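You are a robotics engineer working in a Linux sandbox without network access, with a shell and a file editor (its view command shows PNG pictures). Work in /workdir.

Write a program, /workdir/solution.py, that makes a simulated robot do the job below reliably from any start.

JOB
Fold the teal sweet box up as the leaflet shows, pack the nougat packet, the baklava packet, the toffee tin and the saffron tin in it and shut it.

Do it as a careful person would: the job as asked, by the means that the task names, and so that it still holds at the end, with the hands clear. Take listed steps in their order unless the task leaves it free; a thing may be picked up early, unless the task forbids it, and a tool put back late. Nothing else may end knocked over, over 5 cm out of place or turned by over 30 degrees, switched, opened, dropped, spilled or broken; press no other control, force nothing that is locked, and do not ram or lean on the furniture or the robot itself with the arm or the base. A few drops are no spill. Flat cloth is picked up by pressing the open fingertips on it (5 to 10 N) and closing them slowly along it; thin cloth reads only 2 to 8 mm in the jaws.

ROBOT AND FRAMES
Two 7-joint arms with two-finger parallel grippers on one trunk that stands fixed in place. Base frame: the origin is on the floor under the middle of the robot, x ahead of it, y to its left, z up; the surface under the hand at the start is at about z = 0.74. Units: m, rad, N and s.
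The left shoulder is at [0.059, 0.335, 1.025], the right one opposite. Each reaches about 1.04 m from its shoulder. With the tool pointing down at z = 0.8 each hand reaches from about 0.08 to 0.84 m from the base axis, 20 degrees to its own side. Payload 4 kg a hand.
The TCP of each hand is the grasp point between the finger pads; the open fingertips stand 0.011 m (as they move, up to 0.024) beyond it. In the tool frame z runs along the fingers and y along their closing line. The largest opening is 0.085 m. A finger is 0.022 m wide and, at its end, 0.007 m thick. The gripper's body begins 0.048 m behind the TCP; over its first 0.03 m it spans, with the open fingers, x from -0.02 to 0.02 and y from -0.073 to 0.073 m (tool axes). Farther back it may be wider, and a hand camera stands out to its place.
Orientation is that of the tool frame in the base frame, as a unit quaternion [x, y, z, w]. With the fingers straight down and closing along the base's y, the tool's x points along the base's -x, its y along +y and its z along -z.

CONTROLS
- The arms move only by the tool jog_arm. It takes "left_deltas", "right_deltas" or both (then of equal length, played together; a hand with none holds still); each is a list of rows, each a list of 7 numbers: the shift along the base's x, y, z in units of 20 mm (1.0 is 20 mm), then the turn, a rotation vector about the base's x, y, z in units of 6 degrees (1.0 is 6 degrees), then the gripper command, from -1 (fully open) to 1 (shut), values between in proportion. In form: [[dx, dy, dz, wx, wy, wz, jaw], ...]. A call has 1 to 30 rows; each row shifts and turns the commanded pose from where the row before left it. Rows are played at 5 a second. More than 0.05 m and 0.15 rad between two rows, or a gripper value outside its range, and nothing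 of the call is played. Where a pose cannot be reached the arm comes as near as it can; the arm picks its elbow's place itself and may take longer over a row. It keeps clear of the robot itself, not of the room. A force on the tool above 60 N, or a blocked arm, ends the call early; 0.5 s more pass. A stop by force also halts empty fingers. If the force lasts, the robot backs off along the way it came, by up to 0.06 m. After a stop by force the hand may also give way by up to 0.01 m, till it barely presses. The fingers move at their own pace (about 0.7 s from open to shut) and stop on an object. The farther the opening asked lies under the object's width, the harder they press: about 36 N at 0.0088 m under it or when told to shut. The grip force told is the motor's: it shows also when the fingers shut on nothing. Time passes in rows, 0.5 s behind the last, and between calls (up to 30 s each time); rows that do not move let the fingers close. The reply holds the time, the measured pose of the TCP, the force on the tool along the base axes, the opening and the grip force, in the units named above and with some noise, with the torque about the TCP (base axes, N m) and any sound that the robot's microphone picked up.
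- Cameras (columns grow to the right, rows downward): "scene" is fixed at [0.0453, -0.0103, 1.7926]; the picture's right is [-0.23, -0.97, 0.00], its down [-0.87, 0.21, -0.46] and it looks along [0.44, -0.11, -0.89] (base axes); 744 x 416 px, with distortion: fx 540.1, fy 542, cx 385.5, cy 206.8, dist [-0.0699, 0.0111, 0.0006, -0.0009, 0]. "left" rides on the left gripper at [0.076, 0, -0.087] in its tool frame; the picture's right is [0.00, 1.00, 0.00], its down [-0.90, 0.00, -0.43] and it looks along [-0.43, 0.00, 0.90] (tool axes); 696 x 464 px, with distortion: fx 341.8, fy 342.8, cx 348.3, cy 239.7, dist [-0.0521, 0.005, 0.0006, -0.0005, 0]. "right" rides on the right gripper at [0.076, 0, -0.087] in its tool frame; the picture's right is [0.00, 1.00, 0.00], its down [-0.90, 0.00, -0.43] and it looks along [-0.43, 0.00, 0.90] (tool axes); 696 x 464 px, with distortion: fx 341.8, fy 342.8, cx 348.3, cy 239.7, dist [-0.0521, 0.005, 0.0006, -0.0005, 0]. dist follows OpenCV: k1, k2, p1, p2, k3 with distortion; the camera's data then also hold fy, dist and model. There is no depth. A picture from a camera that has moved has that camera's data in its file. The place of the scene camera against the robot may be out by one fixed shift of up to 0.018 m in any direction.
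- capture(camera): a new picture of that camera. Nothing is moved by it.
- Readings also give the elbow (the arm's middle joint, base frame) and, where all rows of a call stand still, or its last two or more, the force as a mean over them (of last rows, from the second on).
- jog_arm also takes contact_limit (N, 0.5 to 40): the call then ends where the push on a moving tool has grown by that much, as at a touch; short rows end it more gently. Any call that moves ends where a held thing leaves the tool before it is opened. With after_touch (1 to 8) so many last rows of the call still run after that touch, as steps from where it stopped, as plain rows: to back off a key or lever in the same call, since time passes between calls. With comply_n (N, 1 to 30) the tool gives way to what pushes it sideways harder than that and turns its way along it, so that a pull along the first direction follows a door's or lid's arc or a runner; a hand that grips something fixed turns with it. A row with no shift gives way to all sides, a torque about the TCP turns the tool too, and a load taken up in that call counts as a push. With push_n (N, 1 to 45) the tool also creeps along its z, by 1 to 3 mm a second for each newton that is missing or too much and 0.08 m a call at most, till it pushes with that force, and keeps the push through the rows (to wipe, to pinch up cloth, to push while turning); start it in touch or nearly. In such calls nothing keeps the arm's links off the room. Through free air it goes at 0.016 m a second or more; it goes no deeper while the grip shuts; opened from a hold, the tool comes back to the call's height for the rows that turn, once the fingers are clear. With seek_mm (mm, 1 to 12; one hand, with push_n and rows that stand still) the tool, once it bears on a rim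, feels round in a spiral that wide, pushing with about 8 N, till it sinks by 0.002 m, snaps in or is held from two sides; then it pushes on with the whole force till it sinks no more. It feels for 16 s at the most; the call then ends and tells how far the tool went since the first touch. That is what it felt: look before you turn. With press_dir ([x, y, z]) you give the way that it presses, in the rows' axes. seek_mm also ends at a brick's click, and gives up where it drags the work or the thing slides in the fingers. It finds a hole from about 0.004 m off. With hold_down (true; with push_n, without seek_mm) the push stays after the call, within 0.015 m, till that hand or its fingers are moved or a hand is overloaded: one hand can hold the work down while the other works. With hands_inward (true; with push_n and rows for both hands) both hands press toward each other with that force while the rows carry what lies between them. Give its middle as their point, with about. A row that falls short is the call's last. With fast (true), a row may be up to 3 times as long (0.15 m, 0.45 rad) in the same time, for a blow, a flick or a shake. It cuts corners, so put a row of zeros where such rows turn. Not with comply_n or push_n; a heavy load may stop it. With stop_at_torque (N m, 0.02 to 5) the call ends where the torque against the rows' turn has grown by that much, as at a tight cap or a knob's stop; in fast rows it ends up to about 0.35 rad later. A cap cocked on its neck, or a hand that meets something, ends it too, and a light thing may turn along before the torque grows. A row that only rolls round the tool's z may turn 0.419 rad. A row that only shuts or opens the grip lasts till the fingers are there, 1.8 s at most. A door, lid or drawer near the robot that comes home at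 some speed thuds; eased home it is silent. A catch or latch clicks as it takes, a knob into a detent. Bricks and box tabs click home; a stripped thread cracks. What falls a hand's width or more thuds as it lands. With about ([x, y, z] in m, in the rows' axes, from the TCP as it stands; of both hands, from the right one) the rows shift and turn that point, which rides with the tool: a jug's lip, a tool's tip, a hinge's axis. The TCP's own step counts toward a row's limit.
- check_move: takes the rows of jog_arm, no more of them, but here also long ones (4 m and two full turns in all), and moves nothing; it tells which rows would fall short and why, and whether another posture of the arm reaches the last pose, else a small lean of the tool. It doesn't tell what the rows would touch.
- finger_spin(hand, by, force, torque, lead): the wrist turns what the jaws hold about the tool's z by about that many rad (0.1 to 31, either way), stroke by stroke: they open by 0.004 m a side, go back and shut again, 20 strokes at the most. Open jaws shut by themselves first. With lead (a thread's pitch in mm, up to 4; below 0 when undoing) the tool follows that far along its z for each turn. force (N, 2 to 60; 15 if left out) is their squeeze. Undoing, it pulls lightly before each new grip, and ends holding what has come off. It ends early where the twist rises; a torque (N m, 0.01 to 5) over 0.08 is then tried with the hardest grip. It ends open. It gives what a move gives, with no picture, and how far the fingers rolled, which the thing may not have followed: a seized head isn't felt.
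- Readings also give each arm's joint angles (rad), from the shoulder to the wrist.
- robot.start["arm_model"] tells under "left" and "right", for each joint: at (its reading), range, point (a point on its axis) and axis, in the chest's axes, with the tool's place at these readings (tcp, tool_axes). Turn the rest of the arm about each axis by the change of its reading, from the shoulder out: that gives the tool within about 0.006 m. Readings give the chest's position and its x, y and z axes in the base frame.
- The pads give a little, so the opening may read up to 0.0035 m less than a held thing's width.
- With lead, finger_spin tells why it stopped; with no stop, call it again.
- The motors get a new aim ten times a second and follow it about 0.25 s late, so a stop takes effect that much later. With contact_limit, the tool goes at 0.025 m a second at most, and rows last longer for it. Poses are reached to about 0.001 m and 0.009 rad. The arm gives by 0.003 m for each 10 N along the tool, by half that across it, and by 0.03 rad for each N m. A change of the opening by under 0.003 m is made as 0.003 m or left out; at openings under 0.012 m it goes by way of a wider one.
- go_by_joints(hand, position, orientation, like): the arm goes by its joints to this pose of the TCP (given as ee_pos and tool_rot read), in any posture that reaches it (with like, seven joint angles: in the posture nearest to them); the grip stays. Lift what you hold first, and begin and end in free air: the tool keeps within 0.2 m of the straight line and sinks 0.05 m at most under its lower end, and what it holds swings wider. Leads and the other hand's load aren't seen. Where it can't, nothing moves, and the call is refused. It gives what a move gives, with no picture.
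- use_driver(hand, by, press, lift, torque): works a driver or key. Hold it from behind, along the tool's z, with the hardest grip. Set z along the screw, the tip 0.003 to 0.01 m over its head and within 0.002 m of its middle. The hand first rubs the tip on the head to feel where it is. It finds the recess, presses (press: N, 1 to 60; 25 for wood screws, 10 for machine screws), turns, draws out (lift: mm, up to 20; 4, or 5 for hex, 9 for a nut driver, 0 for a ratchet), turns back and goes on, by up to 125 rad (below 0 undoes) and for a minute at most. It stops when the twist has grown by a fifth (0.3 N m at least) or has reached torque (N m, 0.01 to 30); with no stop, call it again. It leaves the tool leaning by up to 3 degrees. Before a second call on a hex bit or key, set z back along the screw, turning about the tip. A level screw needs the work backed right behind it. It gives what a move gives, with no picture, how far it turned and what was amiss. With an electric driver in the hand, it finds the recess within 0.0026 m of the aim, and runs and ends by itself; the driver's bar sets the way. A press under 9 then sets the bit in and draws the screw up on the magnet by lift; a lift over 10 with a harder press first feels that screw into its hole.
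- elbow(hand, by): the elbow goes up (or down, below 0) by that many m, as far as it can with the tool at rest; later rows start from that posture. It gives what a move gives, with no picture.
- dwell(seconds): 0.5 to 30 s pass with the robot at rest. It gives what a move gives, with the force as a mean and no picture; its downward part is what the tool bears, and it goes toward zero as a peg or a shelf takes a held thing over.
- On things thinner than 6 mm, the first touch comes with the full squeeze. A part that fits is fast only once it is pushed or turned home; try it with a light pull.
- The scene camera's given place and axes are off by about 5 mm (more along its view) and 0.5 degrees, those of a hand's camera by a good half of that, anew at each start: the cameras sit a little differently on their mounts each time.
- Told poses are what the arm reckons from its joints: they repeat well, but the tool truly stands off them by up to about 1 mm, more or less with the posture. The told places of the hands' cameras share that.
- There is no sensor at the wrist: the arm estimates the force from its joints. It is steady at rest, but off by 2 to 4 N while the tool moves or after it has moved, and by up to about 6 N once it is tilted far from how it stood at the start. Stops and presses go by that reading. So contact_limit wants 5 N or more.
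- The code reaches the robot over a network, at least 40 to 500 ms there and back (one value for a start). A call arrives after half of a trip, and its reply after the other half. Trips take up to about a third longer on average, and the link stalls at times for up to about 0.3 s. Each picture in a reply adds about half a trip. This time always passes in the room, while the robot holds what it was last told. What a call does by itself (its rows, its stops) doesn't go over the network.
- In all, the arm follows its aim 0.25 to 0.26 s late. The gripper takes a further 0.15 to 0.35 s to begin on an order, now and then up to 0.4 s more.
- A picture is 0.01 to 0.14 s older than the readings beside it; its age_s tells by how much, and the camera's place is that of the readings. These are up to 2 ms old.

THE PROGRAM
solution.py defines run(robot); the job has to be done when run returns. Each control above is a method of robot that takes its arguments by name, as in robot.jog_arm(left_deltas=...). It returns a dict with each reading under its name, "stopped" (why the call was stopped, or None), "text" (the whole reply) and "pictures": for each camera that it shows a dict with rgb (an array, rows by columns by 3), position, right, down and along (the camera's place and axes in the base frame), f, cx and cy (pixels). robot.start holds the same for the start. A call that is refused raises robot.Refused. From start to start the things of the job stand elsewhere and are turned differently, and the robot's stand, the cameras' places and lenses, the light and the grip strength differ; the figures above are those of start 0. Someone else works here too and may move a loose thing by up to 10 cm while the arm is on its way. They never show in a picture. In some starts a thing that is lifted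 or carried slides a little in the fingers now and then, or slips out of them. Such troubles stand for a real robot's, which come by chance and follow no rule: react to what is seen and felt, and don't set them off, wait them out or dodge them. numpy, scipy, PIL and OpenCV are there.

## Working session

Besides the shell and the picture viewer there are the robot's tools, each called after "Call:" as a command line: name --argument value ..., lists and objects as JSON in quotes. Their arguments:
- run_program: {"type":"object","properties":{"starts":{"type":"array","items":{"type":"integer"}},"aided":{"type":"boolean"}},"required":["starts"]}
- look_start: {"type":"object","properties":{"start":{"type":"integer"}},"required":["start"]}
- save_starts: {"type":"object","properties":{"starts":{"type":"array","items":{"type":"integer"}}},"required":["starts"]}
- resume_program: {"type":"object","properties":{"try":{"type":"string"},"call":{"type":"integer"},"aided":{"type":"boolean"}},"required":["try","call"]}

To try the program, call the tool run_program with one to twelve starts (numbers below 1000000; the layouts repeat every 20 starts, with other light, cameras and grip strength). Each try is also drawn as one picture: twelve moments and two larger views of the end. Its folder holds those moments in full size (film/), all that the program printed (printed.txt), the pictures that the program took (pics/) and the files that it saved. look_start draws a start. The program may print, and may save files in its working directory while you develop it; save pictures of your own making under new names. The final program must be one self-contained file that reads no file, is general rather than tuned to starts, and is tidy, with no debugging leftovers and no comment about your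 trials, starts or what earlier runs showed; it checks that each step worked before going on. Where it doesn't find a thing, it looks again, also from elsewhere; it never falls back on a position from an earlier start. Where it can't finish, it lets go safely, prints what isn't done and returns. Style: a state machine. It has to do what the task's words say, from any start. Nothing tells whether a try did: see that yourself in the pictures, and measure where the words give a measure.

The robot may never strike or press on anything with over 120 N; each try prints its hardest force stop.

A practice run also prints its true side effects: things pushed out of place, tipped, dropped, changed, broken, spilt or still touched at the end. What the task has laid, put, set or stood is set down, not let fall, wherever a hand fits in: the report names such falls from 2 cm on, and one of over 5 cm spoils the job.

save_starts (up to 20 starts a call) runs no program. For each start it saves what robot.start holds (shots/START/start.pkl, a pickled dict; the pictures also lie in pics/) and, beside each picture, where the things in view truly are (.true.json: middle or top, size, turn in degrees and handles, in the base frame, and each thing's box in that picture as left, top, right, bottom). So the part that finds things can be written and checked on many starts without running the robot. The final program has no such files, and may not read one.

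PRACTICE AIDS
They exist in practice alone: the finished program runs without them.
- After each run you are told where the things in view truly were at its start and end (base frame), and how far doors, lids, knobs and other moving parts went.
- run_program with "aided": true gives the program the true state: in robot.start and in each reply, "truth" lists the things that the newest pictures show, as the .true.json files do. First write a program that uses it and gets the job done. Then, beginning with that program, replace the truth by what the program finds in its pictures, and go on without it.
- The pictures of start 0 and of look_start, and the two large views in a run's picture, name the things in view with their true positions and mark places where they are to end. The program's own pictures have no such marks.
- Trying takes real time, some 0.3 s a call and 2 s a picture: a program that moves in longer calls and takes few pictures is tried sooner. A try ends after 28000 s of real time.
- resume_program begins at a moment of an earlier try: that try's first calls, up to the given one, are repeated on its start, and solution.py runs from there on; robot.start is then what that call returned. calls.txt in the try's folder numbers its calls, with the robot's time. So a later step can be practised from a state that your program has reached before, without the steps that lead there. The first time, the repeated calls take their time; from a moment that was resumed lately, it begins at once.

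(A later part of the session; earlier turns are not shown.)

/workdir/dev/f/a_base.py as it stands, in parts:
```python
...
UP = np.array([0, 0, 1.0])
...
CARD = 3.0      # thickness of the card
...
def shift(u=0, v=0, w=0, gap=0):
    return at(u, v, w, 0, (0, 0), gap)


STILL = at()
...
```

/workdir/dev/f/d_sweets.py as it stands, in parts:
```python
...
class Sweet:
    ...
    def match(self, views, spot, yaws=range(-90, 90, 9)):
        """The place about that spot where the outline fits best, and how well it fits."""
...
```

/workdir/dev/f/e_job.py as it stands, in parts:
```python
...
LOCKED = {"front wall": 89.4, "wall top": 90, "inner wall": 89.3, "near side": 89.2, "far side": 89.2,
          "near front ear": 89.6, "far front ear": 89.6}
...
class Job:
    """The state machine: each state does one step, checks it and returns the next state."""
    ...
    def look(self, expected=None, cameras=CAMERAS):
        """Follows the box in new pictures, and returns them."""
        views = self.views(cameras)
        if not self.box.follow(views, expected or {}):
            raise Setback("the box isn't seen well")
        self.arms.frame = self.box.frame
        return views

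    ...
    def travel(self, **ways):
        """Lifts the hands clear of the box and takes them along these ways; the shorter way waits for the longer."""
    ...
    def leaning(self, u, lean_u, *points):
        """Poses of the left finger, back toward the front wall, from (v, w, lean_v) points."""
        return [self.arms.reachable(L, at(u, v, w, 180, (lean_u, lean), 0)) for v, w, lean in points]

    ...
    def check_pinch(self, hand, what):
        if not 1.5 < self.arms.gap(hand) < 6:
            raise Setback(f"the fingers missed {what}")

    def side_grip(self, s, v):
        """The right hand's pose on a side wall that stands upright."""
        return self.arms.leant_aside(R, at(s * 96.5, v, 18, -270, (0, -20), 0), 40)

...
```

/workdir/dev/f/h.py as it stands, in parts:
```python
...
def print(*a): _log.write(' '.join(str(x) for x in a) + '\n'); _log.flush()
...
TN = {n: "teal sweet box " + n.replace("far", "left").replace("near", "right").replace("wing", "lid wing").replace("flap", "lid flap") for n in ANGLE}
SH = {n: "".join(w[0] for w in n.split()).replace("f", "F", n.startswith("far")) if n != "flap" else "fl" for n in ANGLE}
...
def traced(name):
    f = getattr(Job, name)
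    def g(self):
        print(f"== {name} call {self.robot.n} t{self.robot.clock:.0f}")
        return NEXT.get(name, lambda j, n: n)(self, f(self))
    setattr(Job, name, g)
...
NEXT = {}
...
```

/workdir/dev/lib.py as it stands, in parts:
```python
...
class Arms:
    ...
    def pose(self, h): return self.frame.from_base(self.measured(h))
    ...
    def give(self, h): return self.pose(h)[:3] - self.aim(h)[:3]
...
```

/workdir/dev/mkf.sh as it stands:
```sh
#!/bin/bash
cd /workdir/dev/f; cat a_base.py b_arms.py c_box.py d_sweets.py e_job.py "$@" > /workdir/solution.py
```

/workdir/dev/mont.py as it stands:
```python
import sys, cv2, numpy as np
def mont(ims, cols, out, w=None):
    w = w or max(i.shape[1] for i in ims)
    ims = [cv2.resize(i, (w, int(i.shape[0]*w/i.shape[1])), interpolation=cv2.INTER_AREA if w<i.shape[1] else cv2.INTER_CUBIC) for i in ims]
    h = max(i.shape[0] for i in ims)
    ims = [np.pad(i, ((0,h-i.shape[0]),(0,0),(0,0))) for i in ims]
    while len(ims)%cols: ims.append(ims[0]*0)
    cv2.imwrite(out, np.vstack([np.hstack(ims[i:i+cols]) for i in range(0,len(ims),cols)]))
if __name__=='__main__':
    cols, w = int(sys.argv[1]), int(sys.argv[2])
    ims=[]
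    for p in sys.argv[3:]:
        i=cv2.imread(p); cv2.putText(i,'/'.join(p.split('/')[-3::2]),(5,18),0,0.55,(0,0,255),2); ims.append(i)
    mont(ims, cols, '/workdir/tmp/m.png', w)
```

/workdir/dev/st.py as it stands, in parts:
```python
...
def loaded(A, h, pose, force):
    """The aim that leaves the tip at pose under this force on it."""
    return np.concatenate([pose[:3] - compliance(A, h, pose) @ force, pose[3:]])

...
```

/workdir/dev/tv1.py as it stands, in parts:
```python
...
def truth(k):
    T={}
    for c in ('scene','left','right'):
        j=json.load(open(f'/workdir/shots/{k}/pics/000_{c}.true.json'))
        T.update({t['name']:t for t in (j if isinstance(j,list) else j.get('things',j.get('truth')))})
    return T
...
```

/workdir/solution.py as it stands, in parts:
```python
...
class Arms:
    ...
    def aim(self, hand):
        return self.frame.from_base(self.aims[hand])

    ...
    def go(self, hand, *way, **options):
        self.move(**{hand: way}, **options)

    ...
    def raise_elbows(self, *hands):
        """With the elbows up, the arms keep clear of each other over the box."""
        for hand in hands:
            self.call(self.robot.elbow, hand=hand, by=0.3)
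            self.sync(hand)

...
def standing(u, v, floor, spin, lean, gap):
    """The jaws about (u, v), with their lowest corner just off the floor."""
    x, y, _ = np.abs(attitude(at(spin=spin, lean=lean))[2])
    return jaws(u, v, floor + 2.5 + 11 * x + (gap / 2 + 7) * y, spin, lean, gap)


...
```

View /workdir/tmp/m.png

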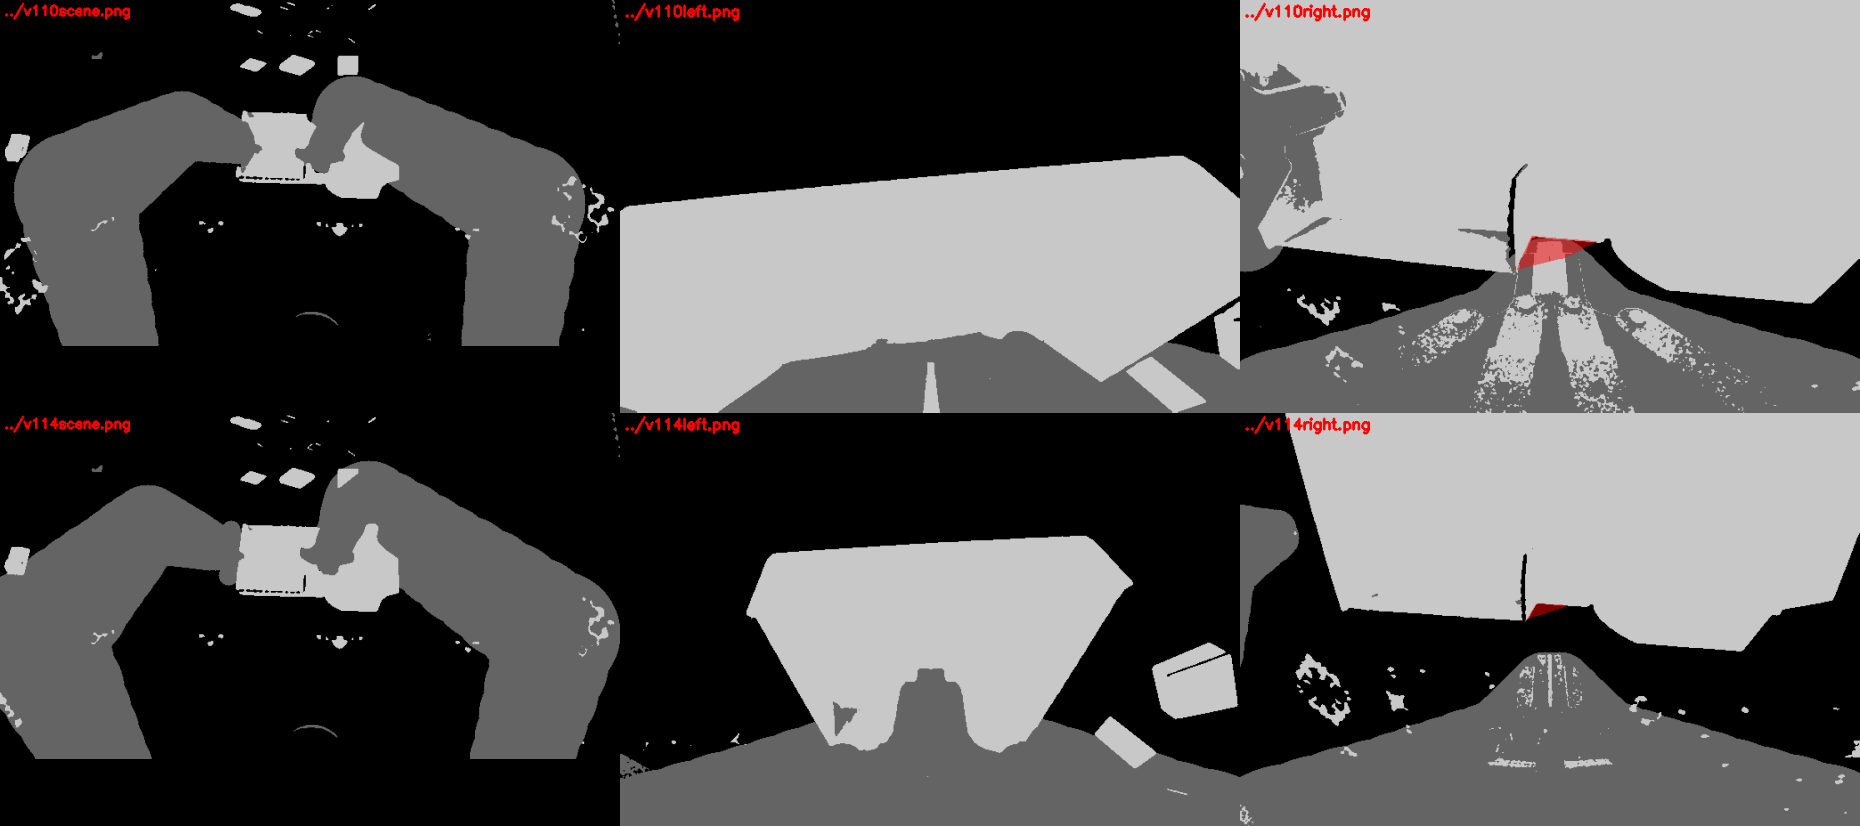

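```bash
cd /workdir/runs; for s in 1050 109 100 1015 104; do echo "#### $s"; sed -n '/== front_wall/,/== back_ears/p' 052_start$s/log.txt | grep -v "LOOK\|==" | cut -c1-170 | sed -n '4,22p'; done
```

```text
#### 1050
 66 t110 front_wal l -11,135,97 d0,0,0 F-1,0,-1 g26.1/0 fw=32 iw=22
 70 t113 travel l 35,180,75 d0,0,0 F1,-1,0 r -119,-42,83 d0,0,0 F2,1,1 g57.8/0 
 76 t117 roll_over l 35,166,31 d0,0,-1 F1,1,-1 
 77 t118 pinch r -108,-18,18 d0,0,0 F0,0,0 g57.8/0 
 78 t121 pinch r -93,-19,21 d6,2,9 F2,1,12 g3.3/9 ns=88
 79 t123 roll_over l 35,89,62 d0,1,0 F1,2,0 fw=81 wt=37 iw=26 Fs=49 Ffe=103
 80 t125 roll_over l 36,54,62 d1,1,3 F2,3,3 fw=91 wt=47 iw=32 nfe=94 Fs=56 Ffe=130
 81 t127 release r -97,-35,83 d0,0,0 F1,1,1 g22.1/0 iw=34 ns=81 nfe=97 Ffe=132
 82 t130 pinch r 108,-53,18 d0,0,0 F1,2,1 g57.8/0 
 83 t132 pinch r 97,-55,18 d1,0,0 F2,-1,1 g3.3/18 fw=89 iw=40 nfe=94 Fs=90 Ffe=90
 84 t133 roll_over l 36,48,42 d1,-1,2 F0,1,3 wt=60 iw=53 ns=86
 85 t136 release r 96,-69,83 d0,1,0 F1,1,2 g22.1/0 Fs=88
 89 t139 lock l 34,49,42 d1,-1,2 F0,-1,3 r -55,47,39 d-1,0,1 F0,2,1 wt=62
 90 t141 lock l 53,71,38 d-1,0,0 F1,1,-1 g54.8/0 fw=87 Fs=85
 91 t142 lock l 54,73,22 d-1,0,0 F1,2,0 g41.9/1 r -53,54,18 d1,0,3 F2,-2,6 fw=89 wt=66 iw=80 Fs=87
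 92 t144 lock l 56,82,16 d1,1,5 F-2,2,9 g28.4/6 r -41,8,7 d2,6,13 F1,5,16 fw=91 wt=62 iw=94 Ffe=92
 93 t146 lock l 55,89,13 d0,3,1 F5,4,4 g13.2/19 wt=68 iw=112 ns=88 Ffe=90
 94 t148 lock l 55,84,15 d0,-2,0 F4,-3,-1 g17.2/22 wt=54 iw=114
 95 t150 lock l 55,88,14 d0,0,1 F2,2,1 g9.2/22 wt=62 iw=118
#### 109
 65 t130 front_wal l 9,135,98 d0,0,1 F1,-1,-1 g25.9/0 fw=32 iw=28
 69 t135 travel l 34,179,75 d-1,-1,0 F0,0,-1 r -119,-42,83 d0,0,0 F0,0,-2 g57.6/0 
 75 t143 roll_over l 36,167,32 d1,1,0 F0,0,0 
 76 t145 pinch r -108,-18,18 d0,0,0 F1,0,-1 g57.6/0 
 77 t147 pinch r -94,-19,22 d4,3,11 F0,0,15 g2.9/11 ns=89
 78 t150 roll_over l 35,89,63 d0,1,1 F0,1,1 fw=81 wt=29 iw=35 Fs=51 Ffe=101
 79 t152 roll_over l 36,56,62 d1,3,3 F1,5,3 fw=91 wt=37 iw=40 nfe=108 Fs=58 Ffe=128
 80 t154 release r -97,-36,83 d0,-1,0 F1,1,0 g22.0/0 nfe=110
 81 t157 pinch r 108,-53,18 d0,0,0 F0,2,1 g56.9/0 iw=42 Ffe=130
 82 t160 pinch r 97,-56,18 d1,-1,0 F2,0,-1 g3.2/24 iw=47 ns=79 nfe=104 Fs=90 Ffe=92
 83 t162 roll_over l 35,52,52 d0,3,12 F-7,8,24 iw=59 ns=82 nfe=106 Ffe=136
 84 t164 release r 96,-70,84 d-1,0,1 F-1,1,0 g22.0/0 wt=39 iw=64 ns=85 Ffe=114
 88 t169 lock l 36,51,45 d1,0,5 F-1,1,7 r -55,47,40 d-1,0,2 F-1,1,4 wt=42 iw=69 ns=87 nfe=103 Fs=88 Ffe=105
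 89 t173 lock l 54,71,39 d0,0,1 F0,0,-1 g54.7/0 wt=44 nfe=101 Ffe=102
 90 t174 lock l 54,74,23 d0,1,1 F0,0,0 g41.9/0 r -53,53,22 d1,-1,7 F-2,-3,10 wt=50 iw=92 ns=85 nfe=92 Fs=86 Ffe=92
 91 t176 lock l 55,79,20 d1,-1,9 F-4,-1,13 g33.7/14 r -40,6,7 d2,5,14 F-1,2,14 wt=43 iw=104
 92 t178 lock l 56,86,17 d1,0,4 F-1,1,6 g22.0/22 wt=52 iw=114 ns=87
 93 t180 lock l 55,85,17 d0,-1,3 F1,-5,3 g16.4/27 wt=47 iw=120 nfe=90 Fs=88 Ffe=90
 94 t182 lock l 56,89,16 d1,1,3 F-1,0,3 g9.2/29 wt=58
#### 100
 65 t94 front_wal l -11,135,97 d0,0,1 F-2,-2,-2 g26.0/0 fw=31 iw=34
 69 t97 travel l 35,181,75 d0,1,0 F-1,-1,2 r -120,-43,83 d-1,0,0 F1,-1,0 g57.3/0 
 75 t100 roll_over l 35,165,31 d0,-1,-1 F-2,0,3 
 76 t102 pinch r -108,-18,19 d0,1,1 F-1,0,-1 g57.3/0 
 77 t104 pinch r -93,-20,22 d5,1,9 F2,-1,15 g2.7/19 ns=89
 78 t106 roll_over l 36,87,63 d1,-1,1 F-2,3,3 fw=83 wt=25 iw=39 Fs=50 Ffe=104
 79 t108 roll_over l 37,55,62 d2,2,3 F0,5,7 fw=91 wt=34 iw=45 nfe=110 Fs=57 Ffe=128
 80 t110 release r -96,-35,84 d1,0,1 F-2,-1,-2 g22.0/0 
 81 t112 pinch r 108,-53,19 d0,0,0 F1,0,0 g57.5/0 Ffe=130
 82 t114 pinch r 99,-55,19 d2,0,1 F3,-1,0 g3.2/29 wt=32 iw=52 ns=78 nfe=102 Fs=90 Ffe=93
 83 t116 roll_over l 37,51,52 d2,2,12 F-8,7,25 iw=63 ns=82 nfe=105 Ffe=141
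 84 t118 release r 97,-70,83 d1,0,0 F-1,-1,-1 g22.0/0 wt=35 iw=69 ns=84 Ffe=114
 88 t122 lock l 34,47,43 d2,-1,3 F-1,-1,7 r -54,48,39 d0,1,1 F-2,0,4 wt=38 iw=76 ns=86 nfe=101 Fs=88 Ffe=104
 89 t125 lock l 54,71,37 d0,0,-1 F-2,-1,1 g54.5/0 nfe=99 Ffe=101
 90 t126 lock l 54,72,22 d0,-1,0 F-2,-2,2 g42.5/0 r -53,54,27 d1,0,12 F-3,-8,20 wt=44 iw=95 nfe=92 Fs=85 Ffe=92
 91 t128 lock l 55,78,20 d0,-2,10 F-5,0,18 g32.8/16 r -38,5,6 d4,2,9 F0,2,15 wt=40 iw=107
 92 t129 lock l 55,84,18 d0,-2,6 F-4,1,7 g21.5/28 wt=49 iw=116 Fs=87
 93 t131 lock l 56,84,18 d1,-2,3 F-1,-5,7 g16.5/32 wt=46 iw=121 ns=88 nfe=90 Ffe=90
 94 t132 lock l 56,88,17 d1,0,4 F-3,0,6 g9.2/34 wt=58
#### 1015
 65 t99 front_wal l -11,135,95 d-1,0,-1 F1,0,-1 g26.1/0 fw=32 wt=41 iw=14
 69 t102 travel l 35,180,75 d0,0,0 F-2,2,1 r -119,-42,84 d0,0,0 F-1,-1,0 g57.3/0 
 75 t106 roll_over l 36,166,32 d1,0,0 F0,1,1 
 76 t108 pinch r -108,-18,18 d0,0,0 F-2,0,0 g57.3/0 
 77 t110 pinch r -94,-19,22 d4,2,10 F-1,-1,15 g2.7/23 ns=89
 78 t112 roll_over l 36,88,63 d1,0,1 F-1,4,1 fw=74 wt=52 iw=19 Fs=50 Ffe=102
 79 t114 roll_over l 35,54,61 d0,1,2 F1,6,4 fw=91 wt=57 nfe=90 Fs=58 Ffe=132
 80 t116 release r -97,-35,84 d0,0,1 F-1,-2,2 g21.8/0 iw=21
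 81 t118 pinch r 108,-54,18 d0,0,0 F-1,-1,2 g57.3/0 
 82 t121 pinch r 97,-56,18 d1,-1,0 F2,-1,2 g3.1/30 fw=88 wt=61 iw=23 ns=86 Fs=90 Ffe=90
 83 t122 roll_over l 36,49,41 d1,0,1 F-1,1,4 fw=90 wt=78 iw=34 ns=88 nfe=94
 84 t124 release r 96,-70,83 d-1,0,0 F-1,0,1 g21.8/0 
 88 t127 lock l 34,51,41 d0,-1,1 F2,0,5 r -55,47,39 d-1,0,1 F-2,-1,2 wt=81
 89 t130 lock l 54,71,38 d0,0,0 F1,1,0 g53.4/0 fw=87 wt=79 iw=32 nfe=91 Fs=88
 90 t131 lock l 54,73,22 d-1,0,0 F0,3,0 g42.1/1 r -54,53,17 d0,-1,2 F-1,-2,5 fw=89 wt=97 iw=47 ns=90 Fs=90
   STOP stopped in row 4 (left hand): the held thing left the tool; the commanded pose is now the measured one
 92 t135 move l 56,81,15 d1,1,4 F0,2,6 g28.1/3 r -40,6,6 d2,4,12 F-4,0,21 wt=90 iw=68 Ffe=92
 92 t135 lock l 56,81,15 d1,1,4 F0,2,6 g28.1/3 r -40,6,6 d2,4,12 F-4,0,21 
 93 t137 lock l 57,88,16 d2,2,3 F1,3,5 g12.5/34 wt=70 iw=110 ns=88 Fs=88 Ffe=90
#### 104
 65 t96 front_wal l -11,134,97 d-1,-1,1 F0,0,-2 g26.0/0 fw=33 wt=52
 69 t99 travel l 35,179,76 d0,-1,1 F0,1,-1 r -119,-42,83 d0,0,0 F0,-2,0 g57.1/0 
 75 t102 roll_over l 34,167,32 d-1,1,0 F-1,-1,-1 
 76 t104 pinch r -108,-17,19 d0,1,0 F-1,-1,1 g57.1/0 
 77 t106 pinch r -95,-19,20 d3,2,7 F1,0,13 g3.2/9 ns=88
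 78 t108 roll_over l 34,88,63 d-1,0,1 F0,1,1 fw=71 wt=68 iw=7 Fs=51 Ffe=102
 79 t110 roll_over l 35,54,60 d0,1,1 F1,2,3 fw=90 wt=70 nfe=90 Fs=61 Ffe=135
 80 t112 release r -96,-35,84 d0,0,1 F-3,-1,-1 g22.1/0 
 81 t114 pinch r 108,-53,18 d0,0,-1 F-1,1,2 g56.9/0 wt=72
 82 t117 pinch r 98,-55,19 d1,0,1 F2,-1,1 g2.9/26 fw=87 wt=74 Fs=90 Ffe=90
 83 t118 roll_over l 35,49,41 d0,0,1 F1,1,3 fw=90 wt=95 iw=13 ns=90 nfe=93
 84 t120 release r 97,-70,84 d0,0,1 F-2,1,0 g22.1/0 
 88 t123 lock l 34,51,41 d0,0,1 F1,-2,2 r -53,48,39 d1,1,1 F-1,-2,1 wt=97 iw=15
 89 t125 lock l 54,71,37 d0,0,-1 F0,2,-2 g55.2/0 fw=88 wt=95 iw=13 nfe=90
 90 t126 lock l 54,74,22 d0,1,0 F1,1,-1 g42.8/0 r -53,54,18 d1,0,3 F-2,-3,6 wt=98 iw=46
 91 t128 lock l 55,80,16 d0,0,6 F0,2,9 g27.6/6 r -38,6,6 d3,4,9 F1,3,15 iw=61
 92 t130 lock l 55,83,18 d0,-3,5 F1,-2,7 g16.8/20 fw=91 wt=70 iw=101
 93 t132 lock l 55,83,17 d0,-3,2 F3,-7,2 g16.3/28 iw=108 ns=88 Fs=88
 94 t134 lock l 55,86,16 d0,-2,2 F2,-1,5 g9.6/30 wt=80 iw=101
```

```bash
cd /workdir/dev; python3 mont.py 3 620 ../runs/052_start1003/pics/{086_scene,087_left,088_right,101_scene,102_left,103_right}.png
```

```text
(no output)
```

View /workdir/tmp/m.png

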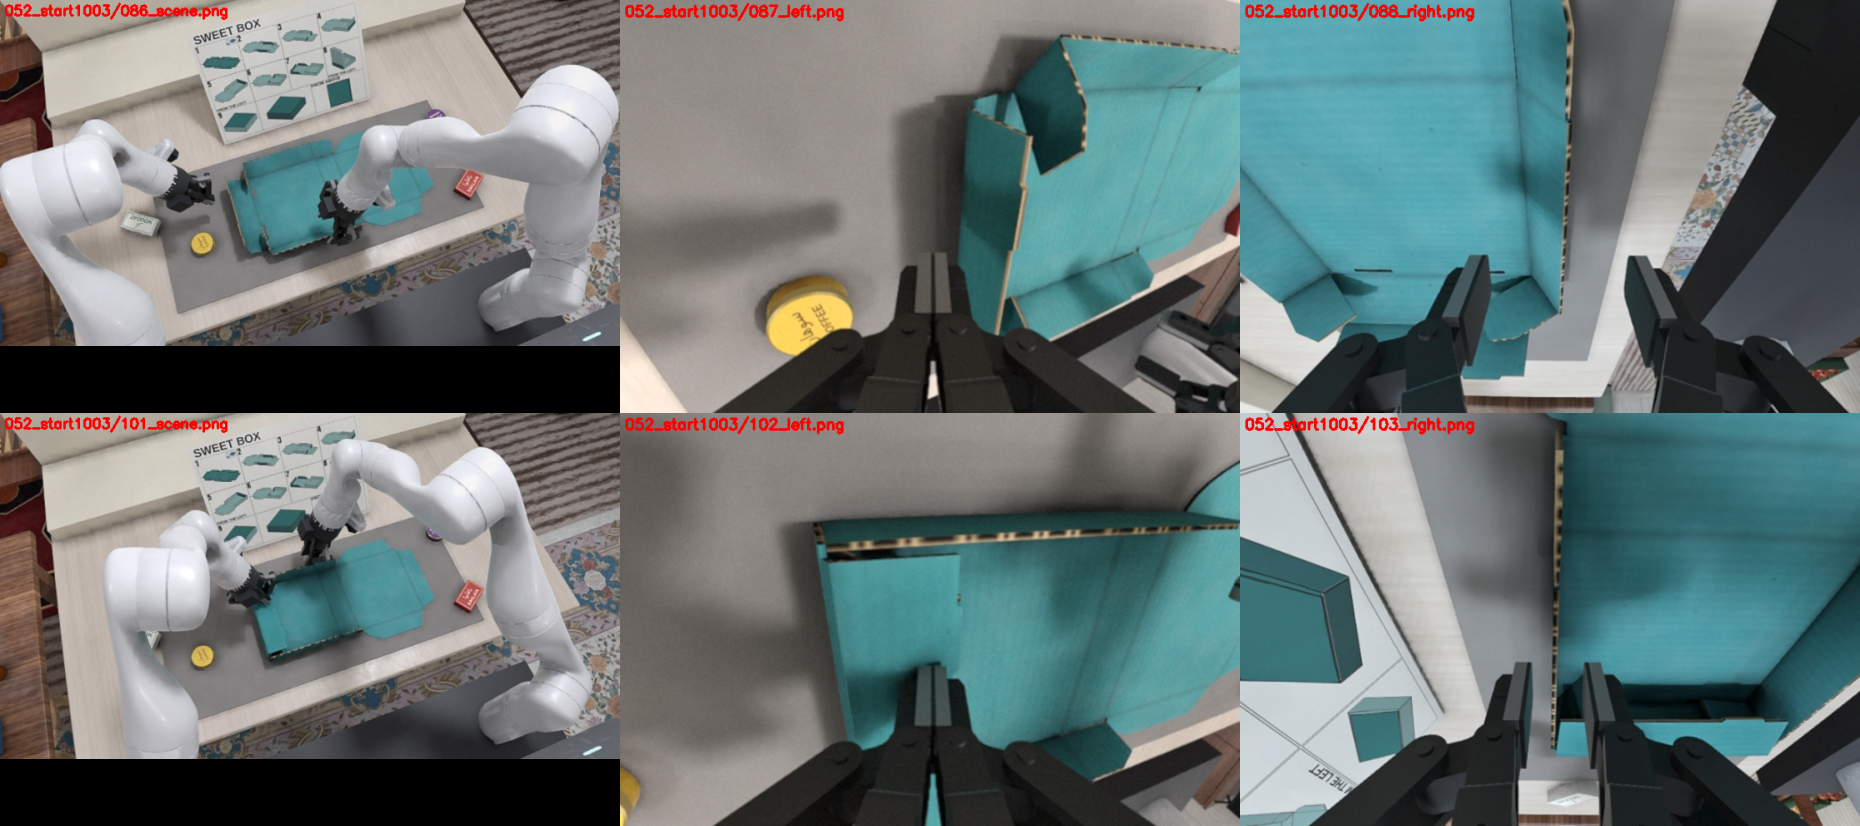

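```bash
cd /workdir/dev; cat ck.py; cat f/r.py; sed -n 66,80p ../runs/052_start1003/calls.txt | cut -c1-140; cat > q8.py <<'E'
import glob,re
rows=[]
for d in sorted(glob.glob('/workdir/runs/0[345]*')):
    if int(d.split('/')[-1][:3])<35: continue
    try: L=open(d+'/log.txt').read().split('\n')
    except: continue
    A={};st='';out=[];k=0
    for l in L:
        if l.startswith('=='):
            if st=='roll_over' and out: break
            st=l.split()[1]
        elif re.match(r' \d+ t',l):
            A.update(dict(re.findall(r'(\w+)=(-?\d+)',l)))
            if st=='roll_over' and l.split()[2]=='roll_over':
                k+=1
                if k==1: w0=(int(A.get('wt',0)),A.get('iw'))
                if k>=3: out.append(' '.join(l.split()[4:6])+' '+' '.join(f"{n}={A.get(n)}" for n in ('fw','wt','iw','nfe','Ffe','ns')))
    if len(out)>=2: rows.append((w0,d.split('/')[-1],out))
for r in sorted(rows): print(r[0],r[1][:3],r[1][9:],' | '.join(r[2]))
E
python3 q8.py
```

```text
"""ck.py RUN CALL STATE PACKED -> f/r.py, a begin() for resume_program."""
from rp import *
d,n,state,packed=sys.argv[1],int(sys.argv[2]),sys.argv[3],int(sys.argv[4])
r=Run(d); e=next(e for e in r.ev if e[0]=='follow' and e[1]>n); f=next(e for e in r.ev if e[0]=='find'); first=next(e for e in r.ev if e[0]=='follow')
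open('f/r.py','w').write(f'''
def begin(job):
    b = job.box; b.state = np.array({e[3].tolist()}); b.covariance = np.diag({np.diag(e[4]).tolist()}); b.firm = {e[5]}
    job.state = "{state}"; job.arms.frame = b.frame; job.home = Frame(*{first[3][:4].tolist()})
    job.balances = {{k: np.array(v, np.float32) for k, v in { {k:v.tolist() for k,v in f[8].items()} }.items()}}
    for s in job.sweets[:{packed}]:
        job.unpacked.remove(s); s.place = np.array([*b.frame.point([*s.slot, CARD + s.size[2]]), b.frame.yaw + 90])
    print("spins", [job.arms.aim(h)[3] for h in HANDS])
''')

def begin(job):
    b = job.box; b.state = np.array([492.7940200495296, -29.27125260939095, 744.2632137833127, -1.1575186149705585, 89.32618443276637, 90.00830843928244, 89.3, 0.8788453739529852, -1.111323527363358, 42.787286877284515, 89.35140072014914, 89.60036308772976, 89.61372981557406, 87.00226965771202, 89.45361366131074, 89.6, 91.00611532866421, 86.48923650659096, -4.436151298916205, -14.169838019541377, 14.739056959384644, -0.08909674041560069, 0.2512517938037288, 0.4325841186333103, 0.8015908048440619, -0.8341035067608349, 3.677083974674789, -0.10059785551908176, 0.02148172835998163, 0.12060713710554594, 1.8193247543872217, -4.010836370932728, -0.17492571501042659, 0.03694657809289762, -0.08409942635012449, -0.02215879985921505]); b.covariance = np.diag([0.11389678672880768, 0.6677349705614564, -0.0, 0.073697905921362, 0.4459788709829063, 0.48989535897944303, 0.48999999999999994, 0.4886368930343591, 0.48999999999999994, 16.0, 0.21998727837719348, 0.4899983339906594, 16.0, 16.0, 0.24541187532184683, 0.48999999999999994, 16.0, 16.0, 0.0, 0.0, 0.0, 0.0, 0.0, 0.0, 0.0, 0.0, 0.0, 0.0, 0.0, 0.0, 0.0, 0.0, 0.0, 0.0, 0.0, 0.0]); b.firm = {'front wall': 89.4, 'wall top': 90, 'inner wall': 89.3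, 'near side': 89.2, 'far side': 89.2, 'near front ear': 89.6, 'far front ear': 89.6}
    job.state = "tuck"; job.arms.frame = b.frame; job.home = Frame(*[492.04421666559176, -29.90947148111258, 744.2632137833127, -1.72674975834946])
    job.balances = {k: np.array(v, np.float32) for k, v in {'scene': [0.9422572255134583, 1.0141242742538452, 1.0497075319290161], 'left': [1.0157657861709595, 1.0022221803665161, 0.9825707674026489], 'right': [1.0170940160751343, 1.00421941280365, 0.9794238805770874]}.items()}
    for s in job.sweets[:4]:
        job.unpacked.remove(s); s.place = np.array([*b.frame.point([*s.slot, CARD + s.size[2]]), b.frame.yaw + 90])
    print("spins", [job.arms.aim(h)[3] for h in HANDS])
66 117.4 s capture
67 117.9 s capture
68 118.5 s capture
69 121.4 s jog_arm
70 122.5 s elbow
71 123.7 s elbow
72 124.0 s capture
73 124.5 s capture
74 125.0 s capture
75 126.8 s jog_arm
76 128.4 s jog_arm
77 130.8 s jog_arm
78 133.3 s jog_arm
79 135.1 s jog_arm
80 137.5 s jog_arm
(5, '52') 052 1003 37,57,64 d2,4,5 fw=92 wt=14 iw=62 nfe=125 Ffe=122 ns=88 | 36,51,54 d1,2,14 fw=92 wt=15 iw=78 nfe=108 Ffe=151 ns=80
(9, '50') 037 76 36,56,65 d1,3,6 fw=92 wt=14 iw=61 nfe=113 Ffe=121 ns=89 | 35,50,55 d0,1,15 fw=92 wt=16 iw=76 nfe=107 Ffe=145 ns=80
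(20, '34') 037 69 36,55,63 d1,2,4 fw=91 wt=31 iw=46 nfe=108 Ffe=126 ns=89 | 35,51,52 d0,2,12 fw=91 wt=28 iw=67 nfe=103 Ffe=125 ns=81
(20, '35') 036 59 36,55,63 d1,2,4 fw=91 wt=28 iw=49 nfe=101 Ffe=125 ns=90 | 35,51,52 d0,2,12 fw=91 wt=26 iw=68 nfe=102 Ffe=124 ns=81
(23, '33') 037 63 36,55,62 d1,2,3 fw=91 wt=34 iw=45 nfe=109 Ffe=128 ns=89 | 36,51,52 d1,2,12 fw=91 wt=32 iw=64 nfe=106 Ffe=145 ns=82
(23, '34') 052 100 37,55,62 d2,2,3 fw=91 wt=34 iw=45 nfe=110 Ffe=128 ns=89 | 37,51,52 d2,2,12 fw=91 wt=32 iw=63 nfe=105 Ffe=141 ns=82
(25, '31') 037 60 36,55,62 d1,2,3 fw=91 wt=36 iw=42 nfe=106 Ffe=127 ns=88 | 35,51,52 d0,2,12 fw=91 wt=34 iw=61 nfe=104 Ffe=129 ns=82
(26, '28') 052 109 36,56,62 d1,3,3 fw=91 wt=37 iw=40 nfe=108 Ffe=128 ns=89 | 35,52,52 d0,3,12 fw=91 wt=37 iw=59 nfe=106 Ffe=136 ns=82
(31, '24') 035 43 36,54,62 d1,1,3 fw=91 wt=44 iw=35 nfe=93 Ffe=130 ns=89 | 36,49,42 d1,0,2 fw=91 wt=53 iw=60 nfe=94 Ffe=92 ns=85
(32, '23') 036 48 34,54,62 d-1,1,3 fw=91 wt=46 iw=33 nfe=92 Ffe=130 ns=90 | 35,49,43 d0,0,3 fw=91 wt=56 iw=55 nfe=95 Ffe=90 ns=85
(34, '22') 052 1050 36,54,62 d1,1,3 fw=91 wt=47 iw=32 nfe=94 Ffe=130 ns=88 | 36,48,42 d1,-1,2 fw=89 wt=60 iw=53 nfe=94 Ffe=90 ns=86
(37, '21') 036 51 35,54,63 d0,1,4 fw=91 wt=47 iw=28 nfe=91 Ffe=128 ns=90 | 35,49,43 d0,0,3 fw=91 wt=62 iw=47 nfe=96 Ffe=90 ns=86
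(38, '16') 037 70 35,53,61 d0,0,2 fw=91 wt=55 iw=22 nfe=90 Ffe=131 ns=89 | 36,49,43 d1,0,3 fw=91 wt=74 iw=38 nfe=94 Ffe=92 ns=88
(38, '18') 036 52 35,53,61 d0,0,2 fw=91 wt=54 iw=24 nfe=90 Ffe=131 ns=89 | 35,48,42 d0,-1,2 fw=91 wt=74 iw=38 nfe=96 Ffe=90 ns=88
(41, '14') 052 1015 35,54,61 d0,1,2 fw=91 wt=57 iw=19 nfe=90 Ffe=132 ns=89 | 36,49,41 d1,0,1 fw=90 wt=78 iw=34 nfe=94 Ffe=90 ns=88
(44, '12') 052 1026 36,53,60 d1,0,1 fw=90 wt=60 iw=19 nfe=90 Ffe=134 ns=89 | 35,49,40 d0,0,0 fw=90 wt=83 iw=28 nfe=94 Ffe=90 ns=87
(45, '8') 036 47 35,54,61 d0,1,2 fw=90 wt=66 iw=11 nfe=90 Ffe=134 ns=88 | 35,50,41 d0,1,1 fw=90 wt=90 iw=19 nfe=90 Ffe=90 ns=88
(46, '10') 052 1013 35,53,60 d0,0,1 fw=90 wt=63 iw=13 nfe=89 Ffe=134 ns=88 | 35,49,43 d0,0,3 fw=90 wt=85 iw=24 nfe=95 Ffe=89 ns=89
(46, '8') 045 87 34,53,61 d-1,0,2 fw=89 wt=65 iw=14 nfe=92 Ffe=132 ns=89 | 35,49,42 d0,0,2 fw=90 wt=86 iw=22 nfe=96 Ffe=89 ns=90
(47, '8') 037 73 35,53,61 d0,0,2 fw=86 wt=70 iw=12 nfe=90 Ffe=131 ns=88 | 35,49,43 d0,0,3 fw=87 wt=89 iw=20 nfe=93 Ffe=89 ns=90
(48, '0') 045 81 35,53,61 d0,0,2 fw=89 wt=74 iw=4 nfe=90 Ffe=134 ns=88 | 36,48,42 d1,-1,2 fw=89 wt=96 iw=10 nfe=92 Ffe=89 ns=90
(48, '4') 037 75 35,53,60 d0,0,1 fw=90 wt=70 iw=7 nfe=93 Ffe=136 ns=87 | 35,49,42 d0,0,2 fw=89 wt=94 iw=14 nfe=94 Ffe=89 ns=90
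(48, '5') 037 66 35,53,61 d0,0,2 fw=90 wt=69 iw=7 nfe=90 Ffe=135 ns=89 | 35,49,41 d0,0,1 fw=90 wt=94 iw=14 nfe=90 Ffe=90 ns=89
(49, '4') 052 1038 34,53,60 d-1,0,1 fw=90 wt=70 iw=6 nfe=90 Ffe=135 ns=90 | 35,49,41 d0,0,1 fw=90 wt=94 iw=14 nfe=92 Ffe=90 ns=90
(50, '2') 045 85 35,54,60 d0,1,1 fw=87 wt=75 iw=6 nfe=91 Ffe=134 ns=88 | 35,49,42 d0,0,2 fw=89 wt=96 iw=10 nfe=94 Ffe=91 ns=91
(50, '3') 037 74 36,53,61 d1,0,2 fw=81 wt=79 iw=8 nfe=88 Ffe=132 ns=89 | 36,49,44 d1,0,4 fw=85 wt=92 iw=14 nfe=94 Ffe=95 ns=90
(50, '4') 035 46 35,54,60 d0,1,1 fw=90 wt=71 iw=6 nfe=90 Ffe=136 ns=90 | 36,49,41 d1,0,1 fw=90 wt=96 iw=12 nfe=90 Ffe=90 ns=90
(50, '4') 035 49 35,53,60 d0,0,1 fw=87 wt=75 iw=6 nfe=88 Ffe=134 ns=89 | 35,48,41 d0,-1,1 fw=88 wt=96 iw=13 nfe=93 Ffe=89 ns=91
(50, '4') 045 89 35,53,61 d0,0,2 fw=86 wt=72 iw=8 nfe=92 Ffe=131 ns=89 | 35,49,43 d0,0,3 fw=89 wt=93 iw=14 nfe=94 Ffe=89 ns=90
(50, '4') 052 105 35,52,62 d0,-1,3 fw=86 wt=74 iw=6 nfe=89 Ffe=131 ns=88 | 35,49,43 d0,0,3 fw=87 wt=95 iw=13 nfe=92 Ffe=90 ns=90
(50, '4') 052 107 35,54,60 d0,1,1 fw=89 wt=73 iw=6 nfe=90 Ffe=136 ns=89 | 36,49,42 d1,0,2 fw=90 wt=95 iw=12 nfe=94 Ffe=89 ns=91
(50, '5') 036 41 35,54,62 d0,1,3 fw=84 wt=74 iw=7 nfe=91 Ffe=130 ns=89 | 34,50,42 d-1,1,2 fw=88 wt=94 iw=14 nfe=94 Ffe=90 ns=91
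(50, '5') 045 93 34,53,62 d-1,0,3 fw=85 wt=74 iw=8 nfe=89 Ffe=132 ns=89 | 35,49,44 d0,0,4 fw=87 wt=92 iw=14 nfe=93 Ffe=89 ns=90
(51, '3') 037 64 35,54,60 d0,1,1 fw=90 wt=71 iw=6 nfe=89 Ffe=135 ns=90 | 36,50,42 d1,1,2 fw=90 wt=95 iw=13 nfe=92 Ffe=90 ns=90
(51, '3') 037 65 36,53,61 d1,0,2 fw=87 wt=74 iw=5 nfe=88 Ffe=133 ns=89 | 35,49,42 d0,0,2 fw=90 wt=95 iw=12 nfe=94 Ffe=89 ns=91
(51, '4') 035 40 35,52,60 d0,-1,1 fw=89 wt=73 iw=6 nfe=90 Ffe=135 ns=90 | 35,48,41 d0,-1,1 fw=89 wt=95 iw=14 nfe=92 Ffe=89 ns=90
(51, '4') 037 77 35,54,61 d0,1,2 fw=86 wt=74 iw=8 nfe=88 Ffe=133 ns=89 | 36,49,42 d1,0,2 fw=89 wt=94 iw=12 nfe=95 Ffe=89 ns=91
(51, '5') 045 84 36,54,61 d1,1,2 fw=85 wt=75 iw=7 nfe=88 Ffe=133 ns=89 | 36,49,41 d1,0,1 fw=88 wt=95 iw=14 nfe=93 Ffe=89 ns=91
(52, '2') 035 45 35,53,61 d0,0,2 fw=86 wt=76 iw=6 nfe=88 Ffe=133 ns=88 | 35,49,42 d0,0,2 fw=88 wt=95 iw=12 nfe=94 Ffe=90 ns=91
(52, '3') 052 1001 35,54,61 d0,1,2 fw=87 wt=73 iw=6 nfe=89 Ffe=132 ns=89 | 35,50,42 d0,1,2 fw=89 wt=96 iw=12 nfe=94 Ffe=89 ns=91
(52, '4') 052 104 35,54,60 d0,1,1 fw=90 wt=70 iw=7 nfe=90 Ffe=135 ns=88 | 35,49,41 d0,0,1 fw=90 wt=95 iw=13 nfe=93 Ffe=90 ns=90
(53, '3') 036 42 35,53,61 d0,0,2 fw=88 wt=74 iw=5 nfe=89 Ffe=134 ns=90 | 35,49,42 d0,0,2 fw=90 wt=96 iw=12 nfe=93 Ffe=89 ns=90
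(54, '1') 035 53 35,53,60 d0,0,1 fw=85 wt=78 iw=5 nfe=92 Ffe=134 ns=88 | 35,49,43 d0,0,3 fw=88 wt=96 iw=11 nfe=94 Ffe=90 ns=91
```

```bash
cd /workdir/dev; python3 ck.py 052_start1003 68 roll_over 0; cat > f/x2.py <<'E'

def roll_over(self):
    arms = self.arms
    drag = 0

    def around(s, pose):
        return standing(s * 119, pose[1], CARD + 1, pose[3], pose[4:6], 57)

    def pinch(s, pose, press):
        arms.go(R, around(s, pose) + shift(v=-24, w=78), around(s, pose), around(s, pose) + shift(u=-11 * s, w=13))
        arms.go(R, pose + shift(u=2 * s, gap=9), pose, STILL, STILL, arms.loaded(R, pose, press * UP), jaw=12)
        self.check_pinch(R, "the side wall")

    def release(pose):
        arms.go(R, pose, pose + shift(gap=22), STILL, STILL, pose + shift(0, -15, 65, 22))

    def press(*steps):
        for v, w in steps:
            drag = max(arms.give(L)[1] - 0.5, 0)
            arms.go(L, arms.aim(L) + shift(0, v + drag, w), step=8)
            print("   drag", round(drag, 1), {SH[n]: self.robot.truth[TN[n]]["now"] for n in LOCKED if TN[n] in self.robot.truth})
    near, far = self.side_grip(-1, -20), self.side_grip(1, -55)
    self.travel(left=self.leaning(35, 4, (180, 75, 25)), right=[around(-1, near) + shift(v=-24, w=78)])
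    arms.raise_elbows(*HANDS)
    self.look()
    arms.go(L, *self.leaning(35, 4, (168, 34, 33), (166, 32, 33)))
    pinch(-1, near, 10)
    arms.go(L, *self.leaning(35, 4, (146, 30, 35), (135, 38, 35), (121, 47, 35), (105, 55, 34), (88, 62, 31)),
            step=18)
    arms.go(L, *self.leaning(35, 4, (70, 64, 25), (58, 62, 20), (53, 59, 18)), step=14)
    press((0, 0), (0, 0), (0, 0))
    release(near)
    pinch(1, far, 0)
    press((0, 0), (-1, -5), (-1, -5), (-1, -5), (-1, -4), (0, 0))
    release(far)
    self.folding = {name: self.box[name] for name in LOCKED}
    self.look(dict(LOCKED, **{"wall top": 65, "inner wall": 40}))
    return "lock"
Job.roll_over = roll_over; traced("roll_over")
NEXT["lock"] = lambda j, n: None
_bo = Job.back_off
def bo(self):
    _bo(self); self.setbacks[self.state] += 9
Job.back_off = bo
E
./mkf.sh h.py r.py x2.py
```

```text
(no output)
```

Call:
resume_program --try "052_start1003" --call 68 --aided true

```text
start 1003: the program ran to its end; ended at 183 s after 40 calls; force stops 0; side effects: none; picture: runs/053_start1003/film.png
truly, at the start (base frame, m): teal sweet box middle [0.461, 0.033, 0.745], turned 180.0 degrees; nougat packet middle [0.528, 0.401, 0.752], turned 55.0 degrees; teal sweet box inside top [0.461, 0.031, 0.747], turned 180.0 degrees; baklava packet middle [0.358, -0.403, 0.754], turned -55.0 degrees; toffee tin middle [0.428, 0.268, 0.753], turned 12.0 degrees; saffron tin middle [0.56, -0.407, 0.753], turned 102.0 degrees; teal sweet box wall top middle [0.461, 0.176, 0.745], turned to -0.0 degrees (shut 90.0, open 0.0); teal sweet box front wall middle [0.461, 0.149, 0.745], turned to -0.0 degrees (shut 90.0, open 0.0); teal sweet box inner wall middle [0.461, 0.203, 0.745],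 turned to 0.0 degrees (shut 90.0, open 0.0); teal sweet box left front ear middle [0.582, 0.15, 0.745], turned to -0.0 degrees (shut 90.0, open 0.0); teal sweet box left side middle [0.582, 0.033, 0.745], turned to 0.0 degrees (shut 90.0, open 0.0); teal sweet box lid middle [0.461, -0.193, 0.745], turned to 0.0 degrees (shut 90.0, open 0.0); teal sweet box right front ear middle [0.341, 0.151, 0.745], turned to -0.0 degrees (shut 90.0, open 0.0); teal sweet box back wall middle [0.461, -0.083, 0.745], turned to -0.0 degrees (shut 90.0, open 0.0); teal sweet box right lid wing middle [0.35, -0.196, 0.745], turned to 0.0 degrees (shut 90.0, open 0.0); teal sweet box right back ear middle [0.34, -0.082, 0.745], turned to 0.0 degrees (shut 90.0, open 0.0)
truly, at the end (base frame, m): teal sweet box middle [0.462, 0.032, 0.745], turned 180.0 degrees; nougat packet middle [0.528, 0.402, 0.752], turned 55.0 degrees; teal sweet box inside top [0.462, 0.031, 0.747], turned 180.0 degrees; baklava packet middle [0.358, -0.403, 0.754], turned -55.0 degrees; toffee tin middle [0.429, 0.268, 0.753], turned 12.0 degrees; saffron tin middle [0.56, -0.407, 0.753], turned 102.0 degrees; teal sweet box left front ear middle [0.529, 0.121, 0.77], turned to 89.6 degrees (shut 90.0, open 0.0); teal sweet box wall top middle [0.462, 0.121, 0.794], turned to 89.7 degrees (shut 90.0, open 0.0); teal sweet box right front ear middle [0.394, 0.121, 0.77], turned to 89.6 degrees (shut 90.0, open 0.0); teal sweet box inner wall middle [0.462, 0.117, 0.77], turned to 89.4 degrees (shut 90.0, open 0.0); teal sweet box front wall middle [0.462, 0.124, 0.77], turned to 89.4 degrees (shut 90.0, open 0.0); teal sweet box right side middle [0.365, 0.033, 0.77], turned to 89.4 degrees (shut 90.0, open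 0.0); teal sweet box left side middle [0.558, 0.032, 0.77], turned to 89.4 degrees (shut 90.0, open 0.0); grey work mat middle [0.461, -0.027, 0.742], turned -90.0 degrees; teal sweet box right back ear middle [0.364, -0.082, 0.769], turned to 0.0 degrees (shut 90.0, open 0.0); teal sweet box left back ear middle [0.558, -0.083, 0.769], turned to 0.0 degrees (shut 90.0, open 0.0)
truly, parts that move: teal sweet box wall top turns from 90 (shut) to 0 (open) degrees: -0 at the start, -0 to 90.8 on the way, 89.7 at the end; teal sweet box front wall turns from 90 (shut) to 0 (open) degrees: -0 at the start, -0 to 92.2 on the way, 89.4 at the end; teal sweet box inner wall turns from 90 (shut) to 0 (open) degrees: 0 at the start, 0 to 123.1 on the way, 89.4 at the end; teal sweet box left front ear turns from 90 (shut) to 0 (open) degrees: -0 at the start, -0 to 166.2 on the way, 89.6 at the end; teal sweet box left side turns from 90 (shut) to 0 (open) degrees: 0 at the start, 0 to 89.8 on the way, 89.4 at the end; teal sweet box lid turns from 90 (shut) to 0 (open) degrees: 0 at the start, 0 to 0 on the way, 0 at the end; teal sweet box right front ear turns from 90 (shut) to 0 (open) degrees: -0 at the start, -0 to 168.3 on the way, 89.6 at the end; teal sweet box back wall turns from 90 (shut) to 0 (open) degrees: -0 at the start, -0 to 0.1 on the way, 0.1 at the end
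```

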